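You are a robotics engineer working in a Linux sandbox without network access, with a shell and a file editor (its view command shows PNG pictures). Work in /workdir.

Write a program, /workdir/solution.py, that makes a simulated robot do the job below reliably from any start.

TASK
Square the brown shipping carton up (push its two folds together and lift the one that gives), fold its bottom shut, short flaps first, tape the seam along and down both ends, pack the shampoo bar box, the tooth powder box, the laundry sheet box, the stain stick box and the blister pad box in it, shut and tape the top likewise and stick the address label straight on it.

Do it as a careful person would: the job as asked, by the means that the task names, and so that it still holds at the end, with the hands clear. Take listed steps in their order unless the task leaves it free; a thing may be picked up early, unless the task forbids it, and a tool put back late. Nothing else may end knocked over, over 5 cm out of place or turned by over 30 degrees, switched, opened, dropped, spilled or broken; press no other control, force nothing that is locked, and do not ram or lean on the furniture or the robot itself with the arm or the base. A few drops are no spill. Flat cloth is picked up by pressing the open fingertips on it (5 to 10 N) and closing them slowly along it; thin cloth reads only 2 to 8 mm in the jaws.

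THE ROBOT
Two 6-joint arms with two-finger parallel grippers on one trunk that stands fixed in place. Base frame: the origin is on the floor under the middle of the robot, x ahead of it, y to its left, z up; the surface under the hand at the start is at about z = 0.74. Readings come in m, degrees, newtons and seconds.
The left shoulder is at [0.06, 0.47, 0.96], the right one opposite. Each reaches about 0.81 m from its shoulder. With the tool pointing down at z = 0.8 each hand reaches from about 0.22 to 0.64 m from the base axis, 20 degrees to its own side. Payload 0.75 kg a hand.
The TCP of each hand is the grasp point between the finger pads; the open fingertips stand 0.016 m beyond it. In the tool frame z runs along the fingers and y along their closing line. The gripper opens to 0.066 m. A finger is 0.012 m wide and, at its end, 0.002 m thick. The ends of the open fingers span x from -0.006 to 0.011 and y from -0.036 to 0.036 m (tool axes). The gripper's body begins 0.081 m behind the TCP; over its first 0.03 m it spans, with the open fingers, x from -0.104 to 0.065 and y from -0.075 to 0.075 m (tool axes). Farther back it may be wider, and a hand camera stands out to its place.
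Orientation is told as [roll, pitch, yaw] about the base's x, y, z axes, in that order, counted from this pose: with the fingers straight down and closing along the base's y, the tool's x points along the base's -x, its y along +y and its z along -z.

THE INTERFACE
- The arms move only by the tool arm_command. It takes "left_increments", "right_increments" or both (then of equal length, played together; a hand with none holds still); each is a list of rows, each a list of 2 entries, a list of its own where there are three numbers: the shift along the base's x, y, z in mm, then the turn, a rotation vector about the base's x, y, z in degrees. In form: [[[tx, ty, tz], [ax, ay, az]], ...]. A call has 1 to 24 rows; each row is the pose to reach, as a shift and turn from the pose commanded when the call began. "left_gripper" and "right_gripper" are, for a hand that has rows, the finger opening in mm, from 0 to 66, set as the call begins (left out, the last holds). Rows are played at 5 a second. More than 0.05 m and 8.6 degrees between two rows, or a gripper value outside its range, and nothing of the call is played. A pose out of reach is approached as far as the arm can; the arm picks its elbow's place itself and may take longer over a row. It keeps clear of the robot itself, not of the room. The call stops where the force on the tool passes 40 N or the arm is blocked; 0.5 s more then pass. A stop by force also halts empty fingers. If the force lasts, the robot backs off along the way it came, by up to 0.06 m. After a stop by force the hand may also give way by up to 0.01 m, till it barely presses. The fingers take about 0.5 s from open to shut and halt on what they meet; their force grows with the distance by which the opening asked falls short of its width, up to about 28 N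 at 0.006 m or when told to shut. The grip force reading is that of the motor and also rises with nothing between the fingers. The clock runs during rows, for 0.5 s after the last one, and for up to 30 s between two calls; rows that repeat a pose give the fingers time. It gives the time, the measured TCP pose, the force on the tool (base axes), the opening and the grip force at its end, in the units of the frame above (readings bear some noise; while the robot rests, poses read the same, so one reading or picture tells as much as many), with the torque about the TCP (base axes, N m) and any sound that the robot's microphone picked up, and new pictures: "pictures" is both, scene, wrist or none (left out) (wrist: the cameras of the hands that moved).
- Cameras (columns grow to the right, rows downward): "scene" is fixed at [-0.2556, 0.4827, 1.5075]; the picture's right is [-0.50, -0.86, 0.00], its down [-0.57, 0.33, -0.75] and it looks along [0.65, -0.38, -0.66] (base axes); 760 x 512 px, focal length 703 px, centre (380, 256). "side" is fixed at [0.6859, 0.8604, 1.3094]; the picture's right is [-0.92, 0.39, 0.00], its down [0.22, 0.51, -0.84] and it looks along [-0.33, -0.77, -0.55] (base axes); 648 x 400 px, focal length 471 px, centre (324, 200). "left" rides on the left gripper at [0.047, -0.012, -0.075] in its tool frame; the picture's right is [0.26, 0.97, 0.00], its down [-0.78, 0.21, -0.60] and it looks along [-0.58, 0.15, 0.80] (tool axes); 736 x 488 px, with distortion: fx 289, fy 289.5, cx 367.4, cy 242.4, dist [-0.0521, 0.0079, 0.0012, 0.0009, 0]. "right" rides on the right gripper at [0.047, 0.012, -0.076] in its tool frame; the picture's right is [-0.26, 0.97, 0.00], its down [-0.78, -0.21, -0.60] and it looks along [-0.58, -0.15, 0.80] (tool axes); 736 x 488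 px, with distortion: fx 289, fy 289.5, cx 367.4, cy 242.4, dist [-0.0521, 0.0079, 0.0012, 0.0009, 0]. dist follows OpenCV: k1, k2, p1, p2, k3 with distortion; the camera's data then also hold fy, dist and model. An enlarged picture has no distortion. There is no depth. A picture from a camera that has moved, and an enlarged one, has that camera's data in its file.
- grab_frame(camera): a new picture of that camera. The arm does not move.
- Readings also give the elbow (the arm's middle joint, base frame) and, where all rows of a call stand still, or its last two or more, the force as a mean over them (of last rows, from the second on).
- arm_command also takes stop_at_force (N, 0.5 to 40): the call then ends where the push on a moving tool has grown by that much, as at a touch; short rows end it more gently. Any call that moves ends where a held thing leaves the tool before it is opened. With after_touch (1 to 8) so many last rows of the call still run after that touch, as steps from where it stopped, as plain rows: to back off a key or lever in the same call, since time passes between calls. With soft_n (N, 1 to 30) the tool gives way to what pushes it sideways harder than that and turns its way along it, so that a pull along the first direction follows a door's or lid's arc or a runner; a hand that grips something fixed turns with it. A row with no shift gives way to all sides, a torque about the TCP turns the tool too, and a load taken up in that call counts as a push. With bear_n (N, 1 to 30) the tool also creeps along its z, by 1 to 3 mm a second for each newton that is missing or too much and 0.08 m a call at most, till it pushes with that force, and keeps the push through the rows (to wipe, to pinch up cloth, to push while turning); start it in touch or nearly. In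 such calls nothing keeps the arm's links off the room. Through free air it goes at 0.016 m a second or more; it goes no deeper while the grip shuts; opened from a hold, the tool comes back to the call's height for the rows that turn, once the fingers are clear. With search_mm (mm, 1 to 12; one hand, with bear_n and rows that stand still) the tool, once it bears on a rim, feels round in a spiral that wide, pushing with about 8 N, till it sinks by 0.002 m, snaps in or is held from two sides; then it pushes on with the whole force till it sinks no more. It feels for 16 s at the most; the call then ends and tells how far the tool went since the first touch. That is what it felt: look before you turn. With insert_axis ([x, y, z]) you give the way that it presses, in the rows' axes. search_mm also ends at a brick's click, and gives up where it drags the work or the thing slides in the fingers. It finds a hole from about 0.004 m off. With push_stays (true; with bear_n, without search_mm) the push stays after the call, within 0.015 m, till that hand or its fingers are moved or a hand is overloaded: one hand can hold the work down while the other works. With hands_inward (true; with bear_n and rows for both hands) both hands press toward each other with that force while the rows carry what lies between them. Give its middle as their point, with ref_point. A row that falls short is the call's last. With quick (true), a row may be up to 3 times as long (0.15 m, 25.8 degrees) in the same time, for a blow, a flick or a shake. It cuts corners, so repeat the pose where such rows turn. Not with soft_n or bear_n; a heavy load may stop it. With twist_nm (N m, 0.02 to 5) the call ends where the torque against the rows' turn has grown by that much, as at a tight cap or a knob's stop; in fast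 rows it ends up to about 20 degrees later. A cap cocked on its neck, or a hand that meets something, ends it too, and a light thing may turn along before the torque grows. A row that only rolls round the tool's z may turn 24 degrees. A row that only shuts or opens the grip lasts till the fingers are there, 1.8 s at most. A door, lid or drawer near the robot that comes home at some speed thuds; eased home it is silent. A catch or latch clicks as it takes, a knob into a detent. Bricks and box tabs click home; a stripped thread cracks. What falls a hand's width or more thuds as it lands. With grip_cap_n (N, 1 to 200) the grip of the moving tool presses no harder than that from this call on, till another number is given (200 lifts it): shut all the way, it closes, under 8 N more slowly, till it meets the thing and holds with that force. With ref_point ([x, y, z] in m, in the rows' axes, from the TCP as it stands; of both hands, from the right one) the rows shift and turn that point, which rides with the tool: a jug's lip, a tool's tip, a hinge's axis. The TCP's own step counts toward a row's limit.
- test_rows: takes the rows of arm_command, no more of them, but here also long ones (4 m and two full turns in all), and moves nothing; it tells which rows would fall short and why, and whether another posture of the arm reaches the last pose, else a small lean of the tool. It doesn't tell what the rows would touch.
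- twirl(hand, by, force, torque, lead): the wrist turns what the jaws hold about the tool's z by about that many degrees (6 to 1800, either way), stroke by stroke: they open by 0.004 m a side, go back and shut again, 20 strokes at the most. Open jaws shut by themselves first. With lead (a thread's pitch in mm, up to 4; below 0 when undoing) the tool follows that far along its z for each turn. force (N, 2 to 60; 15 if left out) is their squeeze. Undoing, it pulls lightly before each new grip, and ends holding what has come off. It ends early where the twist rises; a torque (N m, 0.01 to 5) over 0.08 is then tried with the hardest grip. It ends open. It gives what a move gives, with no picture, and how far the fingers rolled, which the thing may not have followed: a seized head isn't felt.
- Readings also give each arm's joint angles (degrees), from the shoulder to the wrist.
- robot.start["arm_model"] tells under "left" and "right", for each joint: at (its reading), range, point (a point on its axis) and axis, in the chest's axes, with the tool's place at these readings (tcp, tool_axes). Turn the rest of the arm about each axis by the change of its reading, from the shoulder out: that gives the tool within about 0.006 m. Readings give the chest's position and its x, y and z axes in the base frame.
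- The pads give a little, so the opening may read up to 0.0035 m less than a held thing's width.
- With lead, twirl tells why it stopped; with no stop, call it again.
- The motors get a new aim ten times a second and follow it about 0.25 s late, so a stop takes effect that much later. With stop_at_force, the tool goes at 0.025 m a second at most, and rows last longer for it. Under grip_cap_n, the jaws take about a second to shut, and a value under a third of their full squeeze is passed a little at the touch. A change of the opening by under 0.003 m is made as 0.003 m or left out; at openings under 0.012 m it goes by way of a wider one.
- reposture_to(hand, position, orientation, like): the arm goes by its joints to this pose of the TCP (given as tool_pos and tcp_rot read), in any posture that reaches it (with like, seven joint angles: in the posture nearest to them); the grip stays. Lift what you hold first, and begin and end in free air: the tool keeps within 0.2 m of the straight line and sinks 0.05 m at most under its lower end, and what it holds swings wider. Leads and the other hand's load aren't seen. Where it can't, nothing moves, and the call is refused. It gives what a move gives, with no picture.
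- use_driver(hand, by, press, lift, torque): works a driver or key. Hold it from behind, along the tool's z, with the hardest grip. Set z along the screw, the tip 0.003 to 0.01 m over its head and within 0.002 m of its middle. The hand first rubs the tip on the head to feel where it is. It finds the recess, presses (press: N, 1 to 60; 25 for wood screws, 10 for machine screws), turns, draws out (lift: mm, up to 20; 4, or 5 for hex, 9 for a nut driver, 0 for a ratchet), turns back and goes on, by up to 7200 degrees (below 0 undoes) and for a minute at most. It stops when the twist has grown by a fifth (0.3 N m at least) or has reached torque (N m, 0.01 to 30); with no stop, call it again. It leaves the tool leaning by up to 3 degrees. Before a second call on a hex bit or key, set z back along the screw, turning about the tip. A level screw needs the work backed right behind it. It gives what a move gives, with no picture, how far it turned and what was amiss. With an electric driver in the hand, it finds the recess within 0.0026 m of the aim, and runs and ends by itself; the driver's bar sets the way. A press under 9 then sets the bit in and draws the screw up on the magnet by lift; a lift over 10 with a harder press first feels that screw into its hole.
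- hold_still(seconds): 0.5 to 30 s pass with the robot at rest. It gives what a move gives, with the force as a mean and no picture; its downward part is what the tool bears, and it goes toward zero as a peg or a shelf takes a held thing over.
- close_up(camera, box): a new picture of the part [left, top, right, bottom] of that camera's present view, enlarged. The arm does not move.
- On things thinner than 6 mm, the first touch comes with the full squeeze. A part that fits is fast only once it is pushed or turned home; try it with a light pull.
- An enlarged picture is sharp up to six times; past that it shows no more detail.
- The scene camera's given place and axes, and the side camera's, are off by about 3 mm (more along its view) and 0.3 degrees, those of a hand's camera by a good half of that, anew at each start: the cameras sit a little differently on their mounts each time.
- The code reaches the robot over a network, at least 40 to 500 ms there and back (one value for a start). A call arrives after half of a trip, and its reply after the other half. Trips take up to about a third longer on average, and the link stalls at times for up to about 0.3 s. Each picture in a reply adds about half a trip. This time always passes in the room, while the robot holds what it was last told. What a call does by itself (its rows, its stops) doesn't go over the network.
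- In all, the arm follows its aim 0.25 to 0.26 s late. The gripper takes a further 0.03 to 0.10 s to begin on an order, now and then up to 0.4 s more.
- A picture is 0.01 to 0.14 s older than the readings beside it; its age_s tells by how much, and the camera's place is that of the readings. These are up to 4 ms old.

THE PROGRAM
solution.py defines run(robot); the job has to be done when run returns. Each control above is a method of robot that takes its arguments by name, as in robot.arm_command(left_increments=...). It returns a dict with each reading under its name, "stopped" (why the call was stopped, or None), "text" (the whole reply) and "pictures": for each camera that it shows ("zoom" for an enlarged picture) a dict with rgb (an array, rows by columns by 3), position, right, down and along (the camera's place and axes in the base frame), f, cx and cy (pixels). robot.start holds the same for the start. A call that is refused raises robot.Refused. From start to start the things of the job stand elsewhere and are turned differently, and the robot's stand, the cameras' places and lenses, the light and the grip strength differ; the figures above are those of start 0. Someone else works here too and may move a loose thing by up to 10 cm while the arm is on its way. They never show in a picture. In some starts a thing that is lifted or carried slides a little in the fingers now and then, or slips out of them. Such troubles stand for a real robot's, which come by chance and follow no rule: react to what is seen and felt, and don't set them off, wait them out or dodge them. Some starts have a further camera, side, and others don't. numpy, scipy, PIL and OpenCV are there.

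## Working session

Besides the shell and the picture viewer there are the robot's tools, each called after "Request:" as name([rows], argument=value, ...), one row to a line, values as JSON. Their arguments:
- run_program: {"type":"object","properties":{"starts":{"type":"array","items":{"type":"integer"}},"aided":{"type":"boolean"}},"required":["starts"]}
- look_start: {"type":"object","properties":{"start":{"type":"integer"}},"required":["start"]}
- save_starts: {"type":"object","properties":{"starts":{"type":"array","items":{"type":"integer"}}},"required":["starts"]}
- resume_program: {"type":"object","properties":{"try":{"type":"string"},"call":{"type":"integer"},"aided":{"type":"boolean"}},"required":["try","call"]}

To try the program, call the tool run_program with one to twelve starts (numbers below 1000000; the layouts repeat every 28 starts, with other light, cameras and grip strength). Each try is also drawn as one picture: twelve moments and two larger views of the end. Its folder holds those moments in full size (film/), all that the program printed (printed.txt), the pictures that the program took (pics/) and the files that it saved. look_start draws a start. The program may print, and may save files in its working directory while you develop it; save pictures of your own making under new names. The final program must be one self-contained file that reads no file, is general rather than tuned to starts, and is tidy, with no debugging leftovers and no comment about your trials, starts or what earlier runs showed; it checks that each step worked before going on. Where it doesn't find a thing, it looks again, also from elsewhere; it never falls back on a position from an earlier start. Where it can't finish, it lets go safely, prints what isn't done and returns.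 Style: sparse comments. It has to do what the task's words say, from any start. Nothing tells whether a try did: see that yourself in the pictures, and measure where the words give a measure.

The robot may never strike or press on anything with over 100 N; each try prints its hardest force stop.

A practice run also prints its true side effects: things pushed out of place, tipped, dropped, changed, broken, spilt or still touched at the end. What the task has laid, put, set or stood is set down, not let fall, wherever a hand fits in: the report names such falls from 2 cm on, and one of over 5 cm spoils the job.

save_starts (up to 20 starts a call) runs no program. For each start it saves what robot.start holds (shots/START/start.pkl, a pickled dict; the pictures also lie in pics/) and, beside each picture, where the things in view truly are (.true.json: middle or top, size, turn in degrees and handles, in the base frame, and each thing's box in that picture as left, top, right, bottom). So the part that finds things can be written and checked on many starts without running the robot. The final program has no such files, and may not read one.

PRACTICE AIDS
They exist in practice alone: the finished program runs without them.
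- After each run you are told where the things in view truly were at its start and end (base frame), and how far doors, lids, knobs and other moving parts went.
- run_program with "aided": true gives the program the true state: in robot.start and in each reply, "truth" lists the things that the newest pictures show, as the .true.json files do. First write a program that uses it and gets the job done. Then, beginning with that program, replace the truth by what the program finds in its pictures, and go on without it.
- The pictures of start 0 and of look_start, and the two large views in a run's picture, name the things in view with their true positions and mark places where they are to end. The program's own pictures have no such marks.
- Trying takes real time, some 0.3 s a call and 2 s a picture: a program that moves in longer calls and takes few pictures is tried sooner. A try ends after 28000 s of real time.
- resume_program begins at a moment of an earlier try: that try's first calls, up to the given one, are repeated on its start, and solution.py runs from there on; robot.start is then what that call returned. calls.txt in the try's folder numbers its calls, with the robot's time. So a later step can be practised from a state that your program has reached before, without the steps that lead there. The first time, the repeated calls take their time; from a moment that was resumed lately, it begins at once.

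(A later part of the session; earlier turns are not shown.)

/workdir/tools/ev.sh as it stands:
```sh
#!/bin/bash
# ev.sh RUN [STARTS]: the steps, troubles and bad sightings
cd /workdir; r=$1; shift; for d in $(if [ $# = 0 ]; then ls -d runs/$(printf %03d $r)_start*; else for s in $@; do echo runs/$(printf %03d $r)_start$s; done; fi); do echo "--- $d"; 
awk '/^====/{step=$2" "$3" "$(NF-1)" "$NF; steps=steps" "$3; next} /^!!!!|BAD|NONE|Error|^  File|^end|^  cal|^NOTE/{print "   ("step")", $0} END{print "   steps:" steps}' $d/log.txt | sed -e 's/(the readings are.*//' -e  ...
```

```bash
cd /workdir; cat exp/dev.py
```

```text
import json, pickle, time, sys, base64, copy, traceback
from scipy.optimize import least_squares
T0 = time.time()
LOG = open('log.txt', 'w')
HELP, UNTIL, STATES = True, None, {}
def log(*a):
    print(*a, file=LOG, flush=True)
np.set_printoptions(precision=4, suppress=True, linewidth=200)
def r1(v, k=1): return np.round(np.array(v) * k, 1).tolist()
def r0(v, k=1): return np.round(np.array(v) * k).astype(int).tolist()
def caller():
    f = sys._getframe(2)
    while f.f_code.co_name in ('move', 'both', 'swing', 'settle', 'feel', 'unwind', 'carry_gun', '<lambda>', 'watch'): f = f.f_back
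    return '%s:%d' % (f.f_code.co_name, f.f_lineno - f.f_code.co_firstlineno)
class Spy:
    def __init__(s, robot): s.r = robot; s.start = robot.start; s.Refused = robot.Refused; s.n = 0; s.truth = {}; s.age = {}; s.last = robot.start; s.note(robot.start)
    def note(s, r):
        for t in r.get('truth') or []:
            k = t['name'].replace('brown shipping carton', 'C').strip(); s.truth[k] = t; s.age[k] = s.n
        if 'left_tool_pos' in r: s.last = r
    def __getattr__(s, name):
        def f(**k):
            r = getattr(s.r, name)(**k); s.n += 1; s.note(r)
            return r
        return f
class Dev(Job):
    def __init__(s, robot):
        spy = Spy(robot)
        if STATES:
            spy.start = dict(robot.start, pictures={c: spy.grab_frame(camera=c)['pictures'][c] for c in ('scene', 'side')})
        super().__init__(spy); s.truth = s.robot.truth; s.states = {}; s.err = vec(0, 0, 0); s.cases = []; s.k0 = 0
        for name in ('find_flat', 'find_carton', 'find_box', 'find_gun', 'find_label', 'calibrate', 'find_held_gun'): globals()[name] = s.checked(name, globals()[name])
        plain = share_of
        def logged(views, block, *colours):
            got = plain(views, block, *colours); who = sys._getframe(1).f_code.co_name
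            if who in ('still_there', 'take_gun', 'stick_label'): log('  share', who, '%.2f' % got)
            return got
        globals()['share_of'] = logged
        if STATES: s.thaw(STATES[min(STATES, key=lambda k: norm(s.fixed['scene'].pose.p - k))])
    def freeze(s):
        arms = {h: {k: v for k, v in vars(a).items() if k not in ('chain', 'told', 'q', 'width', 'force')} for h, a in s.arms.items()}
        own = {k: v for k, v in vars(s).items() if k not in ('robot', 'arms', 'left', 'right', 'fixed', 'states', 'cases', 'truth', 'bare', 'last_view')}
        def plain(v):
            if isinstance(v, (Pose, Block, Carton)): return (type(v).__name__, plain(vars(v)))
            if isinstance(v, np.ndarray): return ('arr', v.tolist())
            if isinstance(v, dict): return {k: plain(x) for k, x in v.items()}
            if isinstance(v, (list, tuple)): return [plain(x) for x in v]
            return v.item() if isinstance(v, np.generic) else v
        bare = base64.b64encode(np.packbits(s.bare)).decode() if hasattr(s, 'bare') else None
        return plain(dict(arms=arms, own=own, n=s.robot.n, truth=s.truth, bare=bare, cam=s.fixed['scene'].pose.p))
    def thaw(s, state):
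        def back(v):
            if isinstance(v, tuple):
                if v[0] == 'arr': return np.array(v[1])
                o = object.__new__(globals()[v[0]]); vars(o).update(back(v[1])); return o
            if isinstance(v, dict): return {k: back(x) for k, x in v.items()}
            return [back(x) for x in v] if isinstance(v, list) else v
        state = back(state)
        for h, a in s.arms.items(): vars(a).update(state['arms'][h])
        vars(s).update(state['own']); s.robot.n += state['n']
        if state['bare']: s.bare = np.unpackbits(np.frombuffer(base64.b64decode(state['bare']), np.uint8))[:len(Plan.XS) * len(Plan.YS)].reshape(len(Plan.XS), -1) > 0
        for k, v in state['truth'].items(): s.truth.setdefault(k, v); s.robot.age.setdefault(k, 0)
    def steps(s):
        all = super().steps()
        def wrapped(k, what, step):
            def f():
                s.k0 = k; s.states[s.robot.n] = s.freeze()
                log('==== [%d] %d %s t=%.0f rt=%.0f' % (s.robot.n, k, what, s.robot.last['t'], time.time() - T0)); s.done()
                try: step()
                except (Trouble, s.robot.Refused) as e:
                    log('!!!! [%d] %s: %s' % (s.robot.n, what, str(e)[:200])); raise
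            return f
        return [(what, wrapped(k, what, step)) for k, (what, step) in enumerate(all)][s.k0:UNTIL]
    def show(s, tag='', hands=HANDS):
        r = s.robot.last
        out = '[%d] %s %s' % (s.robot.n, tag, r.get('stopped') or '')
        for h in hands:
            a = s.arms[h]; p = a.pose
            out += ' | %s %s d=%s r=%s F=%s w=%.1f q=%s' % (h[0], r0(p.p, 1000), r1(-a.lag, 1000), r1(rotvec(p.R @ a.goal.R.T)), r0(r[h + '_ft_force']), a.width * 1000, r0(a.q))
        out += ' # ' + s.state()
        if s.right.cargo == 'gun': out += s.t_roller()
        extra = [l for l in r['text'].split('\n') if l and not l.startswith(('left_', 'right_', 'chest', 't:', 'stop', 'truth')) and 'joints allow' not in l]
        if extra: out += ' || ' + ' | '.join(extra)[:200]
        log(out.replace(', ', ' '))
    def move(s, left=None, right=None, **k):
        try: return super().move(left, right, **k)
        finally: s.show(caller(), [h for h, p in zip(HANDS, (left, right)) if p is not None or h in (k.get('grip') or {}) or h in (k.get('push') or {})])
    def is_packed(s, name):
        got = super().is_packed(name); v = s.last_view; t = s.truth.get(name + ' box'); C = s.carton.pose
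        floor = C @ grid(np.arange(-0.115, 0.116, 0.003), np.arange(-0.08, 0.081, 0.003), [-0.01])
        p = t and C.inv() @ (np.array(t['centre']) + s.err); want = bool(t and abs(p[0]) < 0.12 and abs(p[1]) < 0.085)
        log('  packed', name, got, np.bincount(v.kinds_at(floor), minlength=12).tolist(), t and (r0(p, 1000), t['yaw'], t.get('tilt')), 'BAD' * (got != want))
        return want if HELP and t else got
    def draw_tape(s, taped):
        before = s.rips; silent = super().draw_tape(taped); log('NOTE tape silent', silent, 'rips', s.rips - before)
        return silent
    def pull_in(s, arm, name, far):
        log('NOTE pull', name, arm.name, r0(s.boxes[name].pose.p, 1000), r0(far, 1000)); super().pull_in(arm, name, far)
    def recover(s, before):
        log('==== [%d] %d recover t=%.0f rt=%.0f' % (s.robot.n, s.k0, s.robot.last['t'], time.time() - T0)); s.look(hands=())
        try: super().recover(before)
        except (Trouble, s.robot.Refused) as e:
            log('!!!! [%d] recover: %s' % (s.robot.n, str(e)[:200])); raise
    def picture(s, *a, **k):
        v = super().picture(*a, **k); v.n = s.robot.n; s.last_view = v
        return v
    def state(s):
        T = s.truth; end = 'top' if s.k0 > 12 else 'bottom'
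        out = 'f=' + '/'.join('%.0f' % T['C %s %s flap' % (k, end)]['now'] if 'C %s %s flap' % (k, end) in T else '?' for k in ('front', 'right', 'back', 'left'))
        if 'C left wall' in T: out += ' c=%.0f' % T['C left wall']['now']
        if 'C' in T: t = T['C']; out += ' C=%s/%d/%d' % (r0(t['centre'], 1000), t['yaw'], t.get('tilt', 0))
        return out
    def true_flat(s):
        th = s.truth
        if 'C' in th and s.robot.age['C'] >= s.robot.n - 6 or 'C left wall' not in th: t = th['C']; F = level(*t['centre'][:2], 0.74, t['yaw'])
        else: t = th['C left wall']; R = rot(Z, heading(t['axis']) + 90); F = Pose(vec(*t['centre'][:2], 0.74) + 0.035 * R[:, 0], R)
        return F @ Pose((0.085, 0, 0))
    def true_carton(s, guess):
        T = {k: t for k, t in s.truth.items() if s.robot.age[k] > s.robot.n - 4}; names = ['front', 'right', 'back', 'left']
        th = next((t['now'] if 'back' not in k else 180 - t['now'] for k, t in T.items() if k.endswith('wall')), s.truth['C left wall']['now'])
        best = None
        for S in (np.eye(3), rot(Z, 180), rot(X, 180), rot(Y, 180)):
            def make(x): return Carton(Pose(guess.pose.p + x[:3], from_rotvec(x[3:]) @ guess.pose.R @ S), th)
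            def res(x):
                c, out = make(x), []
                for k, n in enumerate(names):
                    t = T.get('C' if k == 0 else 'C %s wall' % n)
                    if t: out += list(c.hinge(k) @ vec(0, CARD / 2, -(HALF_SHORT if k % 2 else HALF_LONG)) - t['centre'])
                    for end, w in ((1, 'bottom'), (-1, 'top')):
                        t = T.get('C %s %s flap' % (n, w))
                        if t: out += list(c.hinge(k, end) @ Pose((0, CARD / 2, 0), rot(X, t['now'])) @ vec(0, 0, FLAP / 2) - t['centre'])
                return np.r_[out, x[3:] * 1e-4]
            f = least_squares(res, np.zeros(6), x_scale=[.001] * 3 + [1] * 3, max_nfev=8)
            if best is None or f.cost < best[0].cost: best = f, make(f.x), S
        f, c, S = best
        ang = {e: [s.truth.get('C %s %s flap' % (n, w), {'now': 0})['now'] for n in names] for e, w in ((1, 'bottom'), (-1, 'top'))}
        order = [(0, -1, 0), (1, 0, 0), (0, 1, 0), (-1, 0, 0)]
        perm = [order.index(tuple(np.rint(S @ o).astype(int))) for o in order]; e = int(round(S[2, 2]))
        return Carton(Pose(c.pose.p, c.pose.R @ S), th if e > 0 else 180 - th, np.array(ang[e])[perm], np.array(ang[-e])[perm])
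    def checked(s, name, f):
        def g(views, *a, **k):
            t0 = time.process_time(); got = f(views, *a, **k); dt = time.process_time() - t0
            want, what, T = None, name, s.truth
            if not T: log('  see', name, 'none' if not got else ''); s.keep(name, views, a, k, None); return got
            if name == 'calibrate':
                F = s.true_flat(); s.err = (got[0].p - F.p)
                log('  cal', r1(s.err, 1000), r1(got[0].yaw - F.yaw), 'share %.2f' % got[3], [r1(o) for o in got[1].values()]); s.keep(name, views, (None, a[1]), k, F)
                return got
            if name == 'find_held_gun':
                want = s.true_held(); s.keep(name, views, a, k, want)
                tell = lambda H: '%s/%.0f/%.0f' % (r0(H.p, 1000), np.degrees(np.arctan2(-H.R[0, 0], H.R[2, 0])), np.degrees(np.arcsin(H.R[1, 0])))
                e = got and want and a[0].R @ (got @ ROLLER - want @ ROLLER)
                log('  see held', got and tell(got), 'true', want and tell(want), 'roller err', got and want and r0(e, 1000), '%.1fs' % dt)
                return want if HELP and want and (not got or norm(e) > 0.015) else got
            if name == 'find_flat': want = s.true_flat()
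            if name == 'find_carton': want = s.true_carton(a[0])
            if name == 'find_gun' and 'red tape gun' in T: t = T['red tape gun']; want = level(*t['centre'], t['yaw'])
            if name == 'find_label' and 'address label' in T: t = T['address label']; want = level(*t['centre'], t['yaw'] + 90)
            if name == 'find_box':
                what = k.get('name') or a[0]; t = T.get(what + ' box'); near = a[1] if len(a) > 1 else None
                if t: want = Block(level(*t['centre'], t['yaw'] + (180 if near and abs(wrap(t['yaw'] - near.pose.yaw)) > 90 else 0)), BOXES[what][1])
            s.keep(name, views, a[:2], k, want)
            if want is None: log('  see', what, 'no truth', bool(got)); return got
            want = copy.copy(want); P = lambda o: getattr(o, 'pose', o)
            if isinstance(want, Pose): want = want.moved(s.err)
            else: want.pose = want.pose.moved(s.err)
            out = '  see %s %s/%.0f ' % (what, r0(P(want).p, 1000), P(want).yaw); bad = not got
            if got:
                d, turn = P(got).p - P(want).p, wrap(P(got).yaw - P(want).yaw, 180 if name == 'find_box' else 360)
                out += 'err %s/%.1f' % (r1(d, 1000), turn); bad = norm(d) > 0.015 or abs(turn) > 8
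                if name == 'find_carton': out += ' corner %.0f(%.0f) flaps %s(%s)' % (got.corner, want.corner, r0(got.upper), r0(want.upper))
            log(out, 'BAD' if got and bad else 'NONE' if bad else '', '%.1fs' % dt)
            return want if bad and HELP and (name != 'find_carton' or norm(rotvec(want.pose.R.T @ a[0].pose.R) * (abs(a[0].pose.R[2]) < 0.5)) < 15) else got
        return g
    def keep(s, name, views, a, k, want):
        def plain(v):
            if isinstance(v, (Pose, Block, Carton)): return (type(v).__name__, {k: plain(x) for k, x in vars(v).items()})
            return [plain(x) for x in v] if isinstance(v, (list, tuple)) else v
        meta = [{k: plain(x) for k, x in vars(v).items() if k in ('n', 'name', 'pose', 'slack', 'table', 'hidden', 'q', 'mount')} for v in views]
        s.cases.append(dict(f=name, step=s.k0, views=meta, a=plain(a), k=k, want=plain(want), err=s.err, truth=dict(s.truth)))
    def done(s):
        pickle.dump(s.states, open('states.pkl', 'wb')); pickle.dump(s.cases, open('cases.pkl', 'wb'))
    def t_roller(s):
        g = s.truth.get('red tape gun')
        if not g or s.robot.age['red tape gun'] < s.robot.n or not s.carton: return ''
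        H = s.true_held(); L = s.carton.pose.inv() @ s.right.pose @ H
        return ' held=%s/%.0f/%.0f roller=%s' % (r0(H.p, 1000), np.degrees(np.arctan2(-H.R[0, 0], H.R[2, 0])), np.degrees(np.arcsin(H.R[1, 0])), r0(L @ ROLLER - TOP * Z, 1000))
    def true_held(s):
        g = s.truth.get('red tape gun')
        if not g or s.robot.age['red tape gun'] < s.robot.n - 4: return None
        P = s.right.pose; c = P.inv() @ (np.array(g['centre']) + s.err); a = P.R.T @ unit(np.array(g['centre']) - g['handles'][0])
        dip, side = np.degrees(np.arctan2(-a[0], a[2])), np.degrees(np.arcsin(a[1])) - 9.9
        return Pose(c, aim(toward(0, dip), Y).T @ rot(Z, side))
def run(robot):
    d = Dev(robot)
    try: d.work()
    except Exception: log(traceback.format_exc()); print('CRASH')
    finally: d.states[d.robot.n] = d.freeze(); d.done(); log('end', d.robot.n, d.robot.last['t'], time.time() - T0)
```

```bash
cd /workdir; W=200 tools/ev.sh 64 2>&1 | head -220
```

```text
--- runs/064_start28
   ([0] 0 t=0 rt=0)   cal [-2.8 -7.7 0.0] -0.4 share 0.66 [[0.5 -0.5 -0.1 1.6 -1.4 2.7] [-0.1 -0.7 0.3 -2.2 2.2 -0.9]]
   ([163] 8 t=288 rt=1104) NOTE tape silent 3 rips 7
   ([245] 10 t=433 rt=1587) NOTE tape silent 1 rips 9
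   ([333] 13 t=585 rt=2071)   File "solution.py" line 2090 in run
   ([333] 13 t=585 rt=2071)   File "solution.py" line 1885 in work
   ([333] 13 t=585 rt=2071)   File "solution.py" line 1873 in attempt
   ([333] 13 t=585 rt=2071)   File "solution.py" line 1963 in f
   ([333] 13 t=585 rt=2071)   File "solution.py" line 1757 in pack
   ([333] 13 t=585 rt=2071)   File "solution.py" line 1986 in is_packed
   ([333] 13 t=585 rt=2071)     log('  packed' name got np.bincount(v.kinds_at(floor) minlength=12).tolist() t and (r0(p 1000) t['yaw'] t.get('tilt')) 'BAD' * (got != want))
   ([333] 13 t=585 rt=2071) TypeError: can't multiply sequence by non-int of type 'numpy.bool'
   ([333] 13 t=585 rt=2071) end 362 635.1 2209.2452840805054
   steps: 0 1 2 3 4 5 6 7 8 9 10 11 12 13
--- runs/064_start29
   ([0] 0 t=0 rt=0)   cal [-6.2 2.0 0.0] -0.1 share 0.50 [[-0.6 -0.0 -0.4 1.3 2.6 -0.1] [0.2 -0.8 0.2 0.3 0.7 -1.1]]
   ([165] 8 t=245 rt=993) NOTE tape silent 3 rips 7
   ([249] 10 t=366 rt=1408) NOTE tape silent 3 rips 7
   ([347] 13 t=502 rt=1816)   File "solution.py" line 2090 in run
   ([347] 13 t=502 rt=1816)   File "solution.py" line 1885 in work
   ([347] 13 t=502 rt=1816)   File "solution.py" line 1873 in attempt
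   ([347] 13 t=502 rt=1816)   File "solution.py" line 1963 in f
   ([347] 13 t=502 rt=1816)   File "solution.py" line 1757 in pack
   ([347] 13 t=502 rt=1816)   File "solution.py" line 1986 in is_packed
   ([347] 13 t=502 rt=1816)     log('  packed' name got np.bincount(v.kinds_at(floor) minlength=12).tolist() t and (r0(p 1000) t['yaw'] t.get('tilt')) 'BAD' * (got != want))
   ([347] 13 t=502 rt=1816) TypeError: can't multiply sequence by non-int of type 'numpy.bool'
   ([347] 13 t=502 rt=1816) end 373 537.2 1914.141872882843
   steps: 0 1 2 3 4 5 6 7 8 9 10 11 12 13
--- runs/064_start30
   ([0] 0 t=0 rt=0)   cal [0.4 -1.5 0.0] -0.4 share 0.48 [[-0.8 -0.5 0.2 3.1 -1.8 1.8] [1.4 -0.3 -0.3 -3.5 -0.8 1.9]]
   ([157] 8 t=264 rt=1061) NOTE tape silent 0 rips 10
   ([228] 10 t=385 rt=1474) NOTE tape silent 3 rips 7
   ([327] 13 t=542 rt=1960)   File "solution.py" line 2090 in run
   ([327] 13 t=542 rt=1960)   File "solution.py" line 1885 in work
   ([327] 13 t=542 rt=1960)   File "solution.py" line 1873 in attempt
   ([327] 13 t=542 rt=1960)   File "solution.py" line 1963 in f
   ([327] 13 t=542 rt=1960)   File "solution.py" line 1757 in pack
   ([327] 13 t=542 rt=1960)   File "solution.py" line 1986 in is_packed
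   ([327] 13 t=542 rt=1960)     log('  packed' name got np.bincount(v.kinds_at(floor) minlength=12).tolist() t and (r0(p 1000) t['yaw'] t.get('tilt')) 'BAD' * (got != want))
   ([327] 13 t=542 rt=1960) TypeError: can't multiply sequence by non-int of type 'numpy.bool'
   ([327] 13 t=542 rt=1960) end 356 592.2 2103.057420730591
   steps: 0 1 2 3 4 5 6 7 8 9 10 11 12 13
--- runs/064_start32
   ([0] 0 t=0 rt=0)   cal [-4.5 0.6 0.0] -0.3 share 0.69 [[0.3 -0.5 0.1 -0.7 0.9 -3.0] [0.1 -0.8 0.3 -0.3 0.9 3.8]]
   ([160] 8 t=313 rt=1056) NOTE tape silent 3 rips 7
   ([243] 10 t=473 rt=1535) NOTE tape silent 3 rips 7
   ([340] 13 t=654 rt=2122) !!!! [348] pack the shampoo bar box: the shampoo bar box has been moved
   ([358] 13 t=684 rt=2188)   File "solution.py" line 2090 in run
   ([358] 13 t=684 rt=2188)   File "solution.py" line 1885 in work
   ([358] 13 t=684 rt=2188)   File "solution.py" line 1873 in attempt
   ([358] 13 t=684 rt=2188)   File "solution.py" line 1962 in f
   ([358] 13 t=684 rt=2188)   File "solution.py" line 2076 in done
   ([358] 13 t=684 rt=2188) _pickle.PicklingError: Can't pickle <class '<run_path>.Carton'>: import of module '<run_path>' failed
   steps: 0 1 2 3 4 5 6 7 8 9 10 11 12 13 13 13
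--- runs/064_start33
   ([0] 0 t=0 rt=0)   cal [-3.0 -1.1 0.0] -0.4 share 0.67 [[-0.2 -0.5 -0.1 2.5 -0.8 1.8] [-2.0 -1.1 0.4 5.0 0.8 2.5]]
   ([25] 2 t=26 rt=129) NOTE pull stain stick left [634 82 756] 95
   ([92] 3 t=137 rt=614) !!!! [145] square the carton up: the carton did not open
   ([238] 8 t=340 rt=1303) NOTE tape silent 2 rips 8
   ([319] 10 t=457 rt=1671) NOTE tape silent 0 rips 10
   ([404] 13 t=577 rt=2082)   File "solution.py" line 2090 in run
   ([404] 13 t=577 rt=2082)   File "solution.py" line 1885 in work
   ([404] 13 t=577 rt=2082)   File "solution.py" line 1873 in attempt
   ([404] 13 t=577 rt=2082)   File "solution.py" line 1963 in f
   ([404] 13 t=577 rt=2082)   File "solution.py" line 1757 in pack
   ([404] 13 t=577 rt=2082)   File "solution.py" line 1986 in is_packed
   ([404] 13 t=577 rt=2082)     log('  packed' name got np.bincount(v.kinds_at(floor) minlength=12).tolist() t and (r0(p 1000) t['yaw'] t.get('tilt')) 'BAD' * (got != want))
   ([404] 13 t=577 rt=2082) TypeError: can't multiply sequence by non-int of type 'numpy.bool'
   ([404] 13 t=577 rt=2082) end 434 623.4 2211.5687594413757
   steps: 0 1 2 3 3 3 4 5 6 7 8 9 10 11 12 13
--- runs/064_start34
   ([0] 0 t=0 rt=0)   cal [-6.3 5.2 0.0] -0.1 share 0.66 [[0.3 0.0 -0.4 -0.5 1.0 -2.7] [-1.3 -0.9 0.1 5.1 0.5 5.8]]
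   ([161] 8 t=268 rt=1064) NOTE tape silent 3 rips 7
   ([245] 10 t=405 rt=1536) NOTE tape silent 3 rips 7
   ([342] 13 t=556 rt=2006)   File "solution.py" line 2090 in run
   ([342] 13 t=556 rt=2006)   File "solution.py" line 1885 in work
   ([342] 13 t=556 rt=2006)   File "solution.py" line 1873 in attempt
   ([342] 13 t=556 rt=2006)   File "solution.py" line 1963 in f
   ([342] 13 t=556 rt=2006)   File "solution.py" line 1757 in pack
   ([342] 13 t=556 rt=2006)   File "solution.py" line 1986 in is_packed
   ([342] 13 t=556 rt=2006)     log('  packed' name got np.bincount(v.kinds_at(floor) minlength=12).tolist() t and (r0(p 1000) t['yaw'] t.get('tilt')) 'BAD' * (got != want))
   ([342] 13 t=556 rt=2006) TypeError: can't multiply sequence by non-int of type 'numpy.bool'
   ([342] 13 t=556 rt=2006) end 370 599.3 2131.4369757175446
   steps: 0 1 2 3 4 5 6 7 8 9 10 11 12 13
--- runs/064_start35
   ([0] 0 t=0 rt=0)   cal [-6.6 1.9 0.0] 0.6 share 0.56 [[-0.3 -0.6 0.3 0.6 1.5 0.8] [-0.1 -1.0 0.3 2.2 0.5 1.8]]
   ([150] 8 t=214 rt=927) NOTE tape silent 2 rips 9
   ([232] 10 t=334 rt=1337) NOTE tape silent 3 rips 7
   ([329] 13 t=469 rt=1754)   File "solution.py" line 2090 in run
   ([329] 13 t=469 rt=1754)   File "solution.py" line 1885 in work
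   ([329] 13 t=469 rt=1754)   File "solution.py" line 1873 in attempt
   ([329] 13 t=469 rt=1754)   File "solution.py" line 1963 in f
   ([329] 13 t=469 rt=1754)   File "solution.py" line 1757 in pack
   ([329] 13 t=469 rt=1754)   File "solution.py" line 1986 in is_packed
   ([329] 13 t=469 rt=1754)     log('  packed' name got np.bincount(v.kinds_at(floor) minlength=12).tolist() t and (r0(p 1000) t['yaw'] t.get('tilt')) 'BAD' * (got != want))
   ([329] 13 t=469 rt=1754) TypeError: can't multiply sequence by non-int of type 'numpy.bool'
   ([329] 13 t=469 rt=1754) end 357 508.5 1862.78156208992
   steps: 0 1 2 3 4 5 6 7 8 9 10 11 12 13
--- runs/064_start37
   ([0] 0 t=0 rt=0)   cal [-2.5 -4.0 0.0] -0.6 share 0.61 [[-0.8 -0.5 0.0 3.4 -0.4 0.6] [1.4 -0.8 0.3 -4.5 0.5 -1.5]]
   ([25] 2 t=29 rt=156) !!!! [34] make room: the arms were stopped: stopped in row 8 (left hand): the held thing left the tool
   ([34] 2 t=50 rt=238) !!!! [41] recover: the blister pad box slipped out
   ([46] 2 t=67 rt=280)   see blister pad [670 475 780]/0  NONE 0.3s
   ([46] 2 t=67 rt=280)   see blister pad [670 475 780]/0 err [2.3 -2.1 0.0]/-90.0 BAD 0.2s
   ([69] 3 t=102 rt=423) !!!! [132] square the carton up: the flat carton can't be slid to the work place
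   ([224] 8 t=334 rt=1145) !!!! [236] tape the bottom's first half: the arms were stopped: stopped in row 5 (right hand): the force on the tool passed its limit at 40 N 
   ([258] 8 t=383 rt=1311)   File "solution.py" line 2090 in run
   ([258] 8 t=383 rt=1311)   File "solution.py" line 1885 in work
   ([258] 8 t=383 rt=1311)   File "solution.py" line 1873 in attempt
   ([258] 8 t=383 rt=1311)   File "solution.py" line 1962 in f
   ([258] 8 t=383 rt=1311)   File "solution.py" line 2076 in done
   ([258] 8 t=383 rt=1311) _pickle.PicklingError: Can't pickle <class '<run_path>.Carton'>: import of module '<run_path>' failed
   steps: 0 1 2 2 2 2 3 3 3 4 5 6 7 8 8 8
--- runs/064_start38
   ([0] 0 t=0 rt=0)   cal [1.9 4.9 0.0] 0.6 share 0.62 [[0.7 -0.1 -0.4 -3.2 0.1 0.2] [-0.5 -1.0 0.3 2.9 -2.0 -0.7]]
   ([126] 8 t=186 rt=805) NOTE tape silent 1 rips 9
   ([203] 10 t=306 rt=1198) !!!! [219] tape the bottom's second half: the arms were stopped: stopped in row 4 (right hand): the force on the tool passed its limit at 40 N 
   ([241] 10 t=357 rt=1355)   File "solution.py" line 2090 in run
   ([241] 10 t=357 rt=1355)   File "solution.py" line 1885 in work
   ([241] 10 t=357 rt=1355)   File "solution.py" line 1873 in attempt
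   ([241] 10 t=357 rt=1355)   File "solution.py" line 1962 in f
   ([241] 10 t=357 rt=1355)   File "solution.py" line 2076 in done
   ([241] 10 t=357 rt=1355) _pickle.PicklingError: Can't pickle <class '<run_path>.Carton'>: import of module '<run_path>' failed
   steps: 0 1 2 3 4 5 6 7 8 9 10 10 10
--- runs/064_start41
   ([0] 0 t=0 rt=0)   cal [-5.7 3.1 0.0] 0.4 share 0.58 [[-0.8 -0.9 0.3 1.8 0.9 2.2] [0.4 -0.4 -0.2 0.6 0.9 1.3]]
   ([16] 1 t=16 rt=100)   see blister pad [652 -154 753]/-106 err [-20.9 -10.8 0.0]/-89.0 BAD 0.4s
   ([25] 2 t=26 rt=149)   see shampoo bar [383 389 17]/96  NONE 0.4s
   ([25] 2 t=26 rt=149)   see shampoo bar [383 389 17]/96  NONE 0.4s
   ([25] 2 t=26 rt=149)   see tooth powder [468 562 18]/-14  NONE 0.3s
   ([25] 2 t=26 rt=149)   see shampoo bar [383 389 17]/96  NONE 0.3s
   ([25] 2 t=26 rt=149)   see tooth powder [468 562 18]/-14  NONE 0.2s
   ([25] 2 t=26 rt=149)   see stain stick [452 644 16]/-2  NONE 0.2s
   ([25] 2 t=26 rt=149)   see shampoo bar [383 389 17]/96  NONE 0.3s
   ([25] 2 t=26 rt=149)   see tooth powder [468 562 18]/-14  NONE 0.2s
   ([25] 2 t=26 rt=149)   see stain stick [452 644 16]/-2  NONE 0.2s
   ([25] 2 t=26 rt=149)   see shampoo bar [383 389 17]/96  NONE 0.4s
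   ([25] 2 t=26 rt=149)   see tooth powder [468 562 18]/-14  NONE 0.2s
   ([25] 2 t=26 rt=149)   see stain stick [452 644 16]/-2  NONE 0.2s
   ([25] 2 t=26 rt=149)   see blister pad [448 583 49]/36  NONE 0.2s
   ([215] 8 t=329 rt=1169) NOTE tape silent 3 rips 7
   ([298] 10 t=450 rt=1537) !!!! [313] tape the bottom's second half: the arms were stopped: stopped in row 5 (right hand): the held thing left the tool
   ([323] 10 t=481 rt=1620)   File "solution.py" line 2090 in run
   ([323] 10 t=481 rt=1620)   File "solution.py" line 1885 in work
   ([323] 10 t=481 rt=1620)   File "solution.py" line 1873 in attempt
   ([323] 10 t=481 rt=1620)   File "solution.py" line 1962 in f
   ([323] 10 t=481 rt=1620)   File "solution.py" line 2076 in done
   ([323] 10 t=481 rt=1620) _pickle.PicklingError: Can't pickle <class '<run_path>.Carton'>: import of module '<run_path>' failed
   steps: 0 1 2 3 4 5 6 7 8 9 10 10 10
--- runs/064_start47
   ([0] 0 t=0 rt=0)   cal [-5.0 2.9 0.0] 0.1 share 0.70 [[-0.0 -0.2 -0.1 -0.0 0.8 -0.6] [-0.2 -1.1 0.5 0.9 -0.6 -0.0]]
   ([16] 1 t=19 rt=95)   see stain stick [701 179 756]/-135  NONE 0.3s
   ([25] 2 t=31 rt=157) NOTE pull laundry sheet left [701 461 755] 65
   ([25] 2 t=31 rt=157) NOTE pull stain stick left [702 177 756] 100
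   ([25] 2 t=31 rt=157) NOTE pull stain stick left [643 204 756] 50
   ([97] 3 t=156 rt=629) !!!! [140] square the carton up: the arms were stopped: stopped in row 8 (left hand): the arm was blocked (hand on something outside)
   ([145] 3 t=224 rt=880) !!!! [153] square the carton up: the arms were stopped: stopped in row 1 (right hand): the force on the tool passed its limit at 40 N 
   ([158] 3 t=245 rt=937)   see find_flat [497 -44 740]/-87  NONE 0.4s
   ([158] 3 t=245 rt=937) !!!! [165] square the carton up: the arms were stopped: stopped in row 5 (right hand): the force on the tool passed its limit at 41 N 
   ([170] 3 t=262 rt=982) !!!! [177] square the carton up: the arms were stopped: stopped in row 5 (right hand): the force on the tool passed its limit at 43 N 
   ([182] 3 t=278 rt=1027)   see find_flat [508 -53 740]/-82  NONE 0.5s
   ([182] 3 t=278 rt=1027) !!!! [189] square the carton up: the arms were stopped: stopped in row 5 (right hand): the force on the tool passed its limit at 42 N 
   ([182] 3 t=278 rt=1027) end 192 293.4 1071.102118730545
   steps: 0 1 2 3 3 3 3 3 3 3 3 3
--- runs/064_start49
   ([0] 0 t=0 rt=0)   cal [-5.5 3.8 0.0] 0.2 share 0.53 [[0.8 -0.6 0.5 -3.5 0.8 2.4] [0.1 -1.3 0.8 1.0 -1.4 1.5]]
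   ([25] 2 t=29 rt=157) NOTE pull blister pad left [688 270 753] 95
   ([126] 8 t=198 rt=872) NOTE tape silent 2 rips 8
   ([201] 10 t=319 rt=1249) !!!! [217] tape the bottom's second half: the arms were stopped: stopped in row 5 (right hand): the force on the tool passed its limit at 40 N 
   ([239] 10 t=374 rt=1437)   File "solution.py" line 2090 in run
   ([239] 10 t=374 rt=1437)   File "solution.py" line 1885 in work
   ([239] 10 t=374 rt=1437)   File "solution.py" line 1873 in attempt
   ([239] 10 t=374 rt=1437)   File "solution.py" line 1962 in f
   ([239] 10 t=374 rt=1437)   File "solution.py" line 2076 in done
   ([239] 10 t=374 rt=1437) _pickle.PicklingError: Can't pickle <class '<run_path>.Carton'>: import of module '<run_path>' failed
   steps: 0 1 2 3 4 5 6 7 8 9 10 10 10
```

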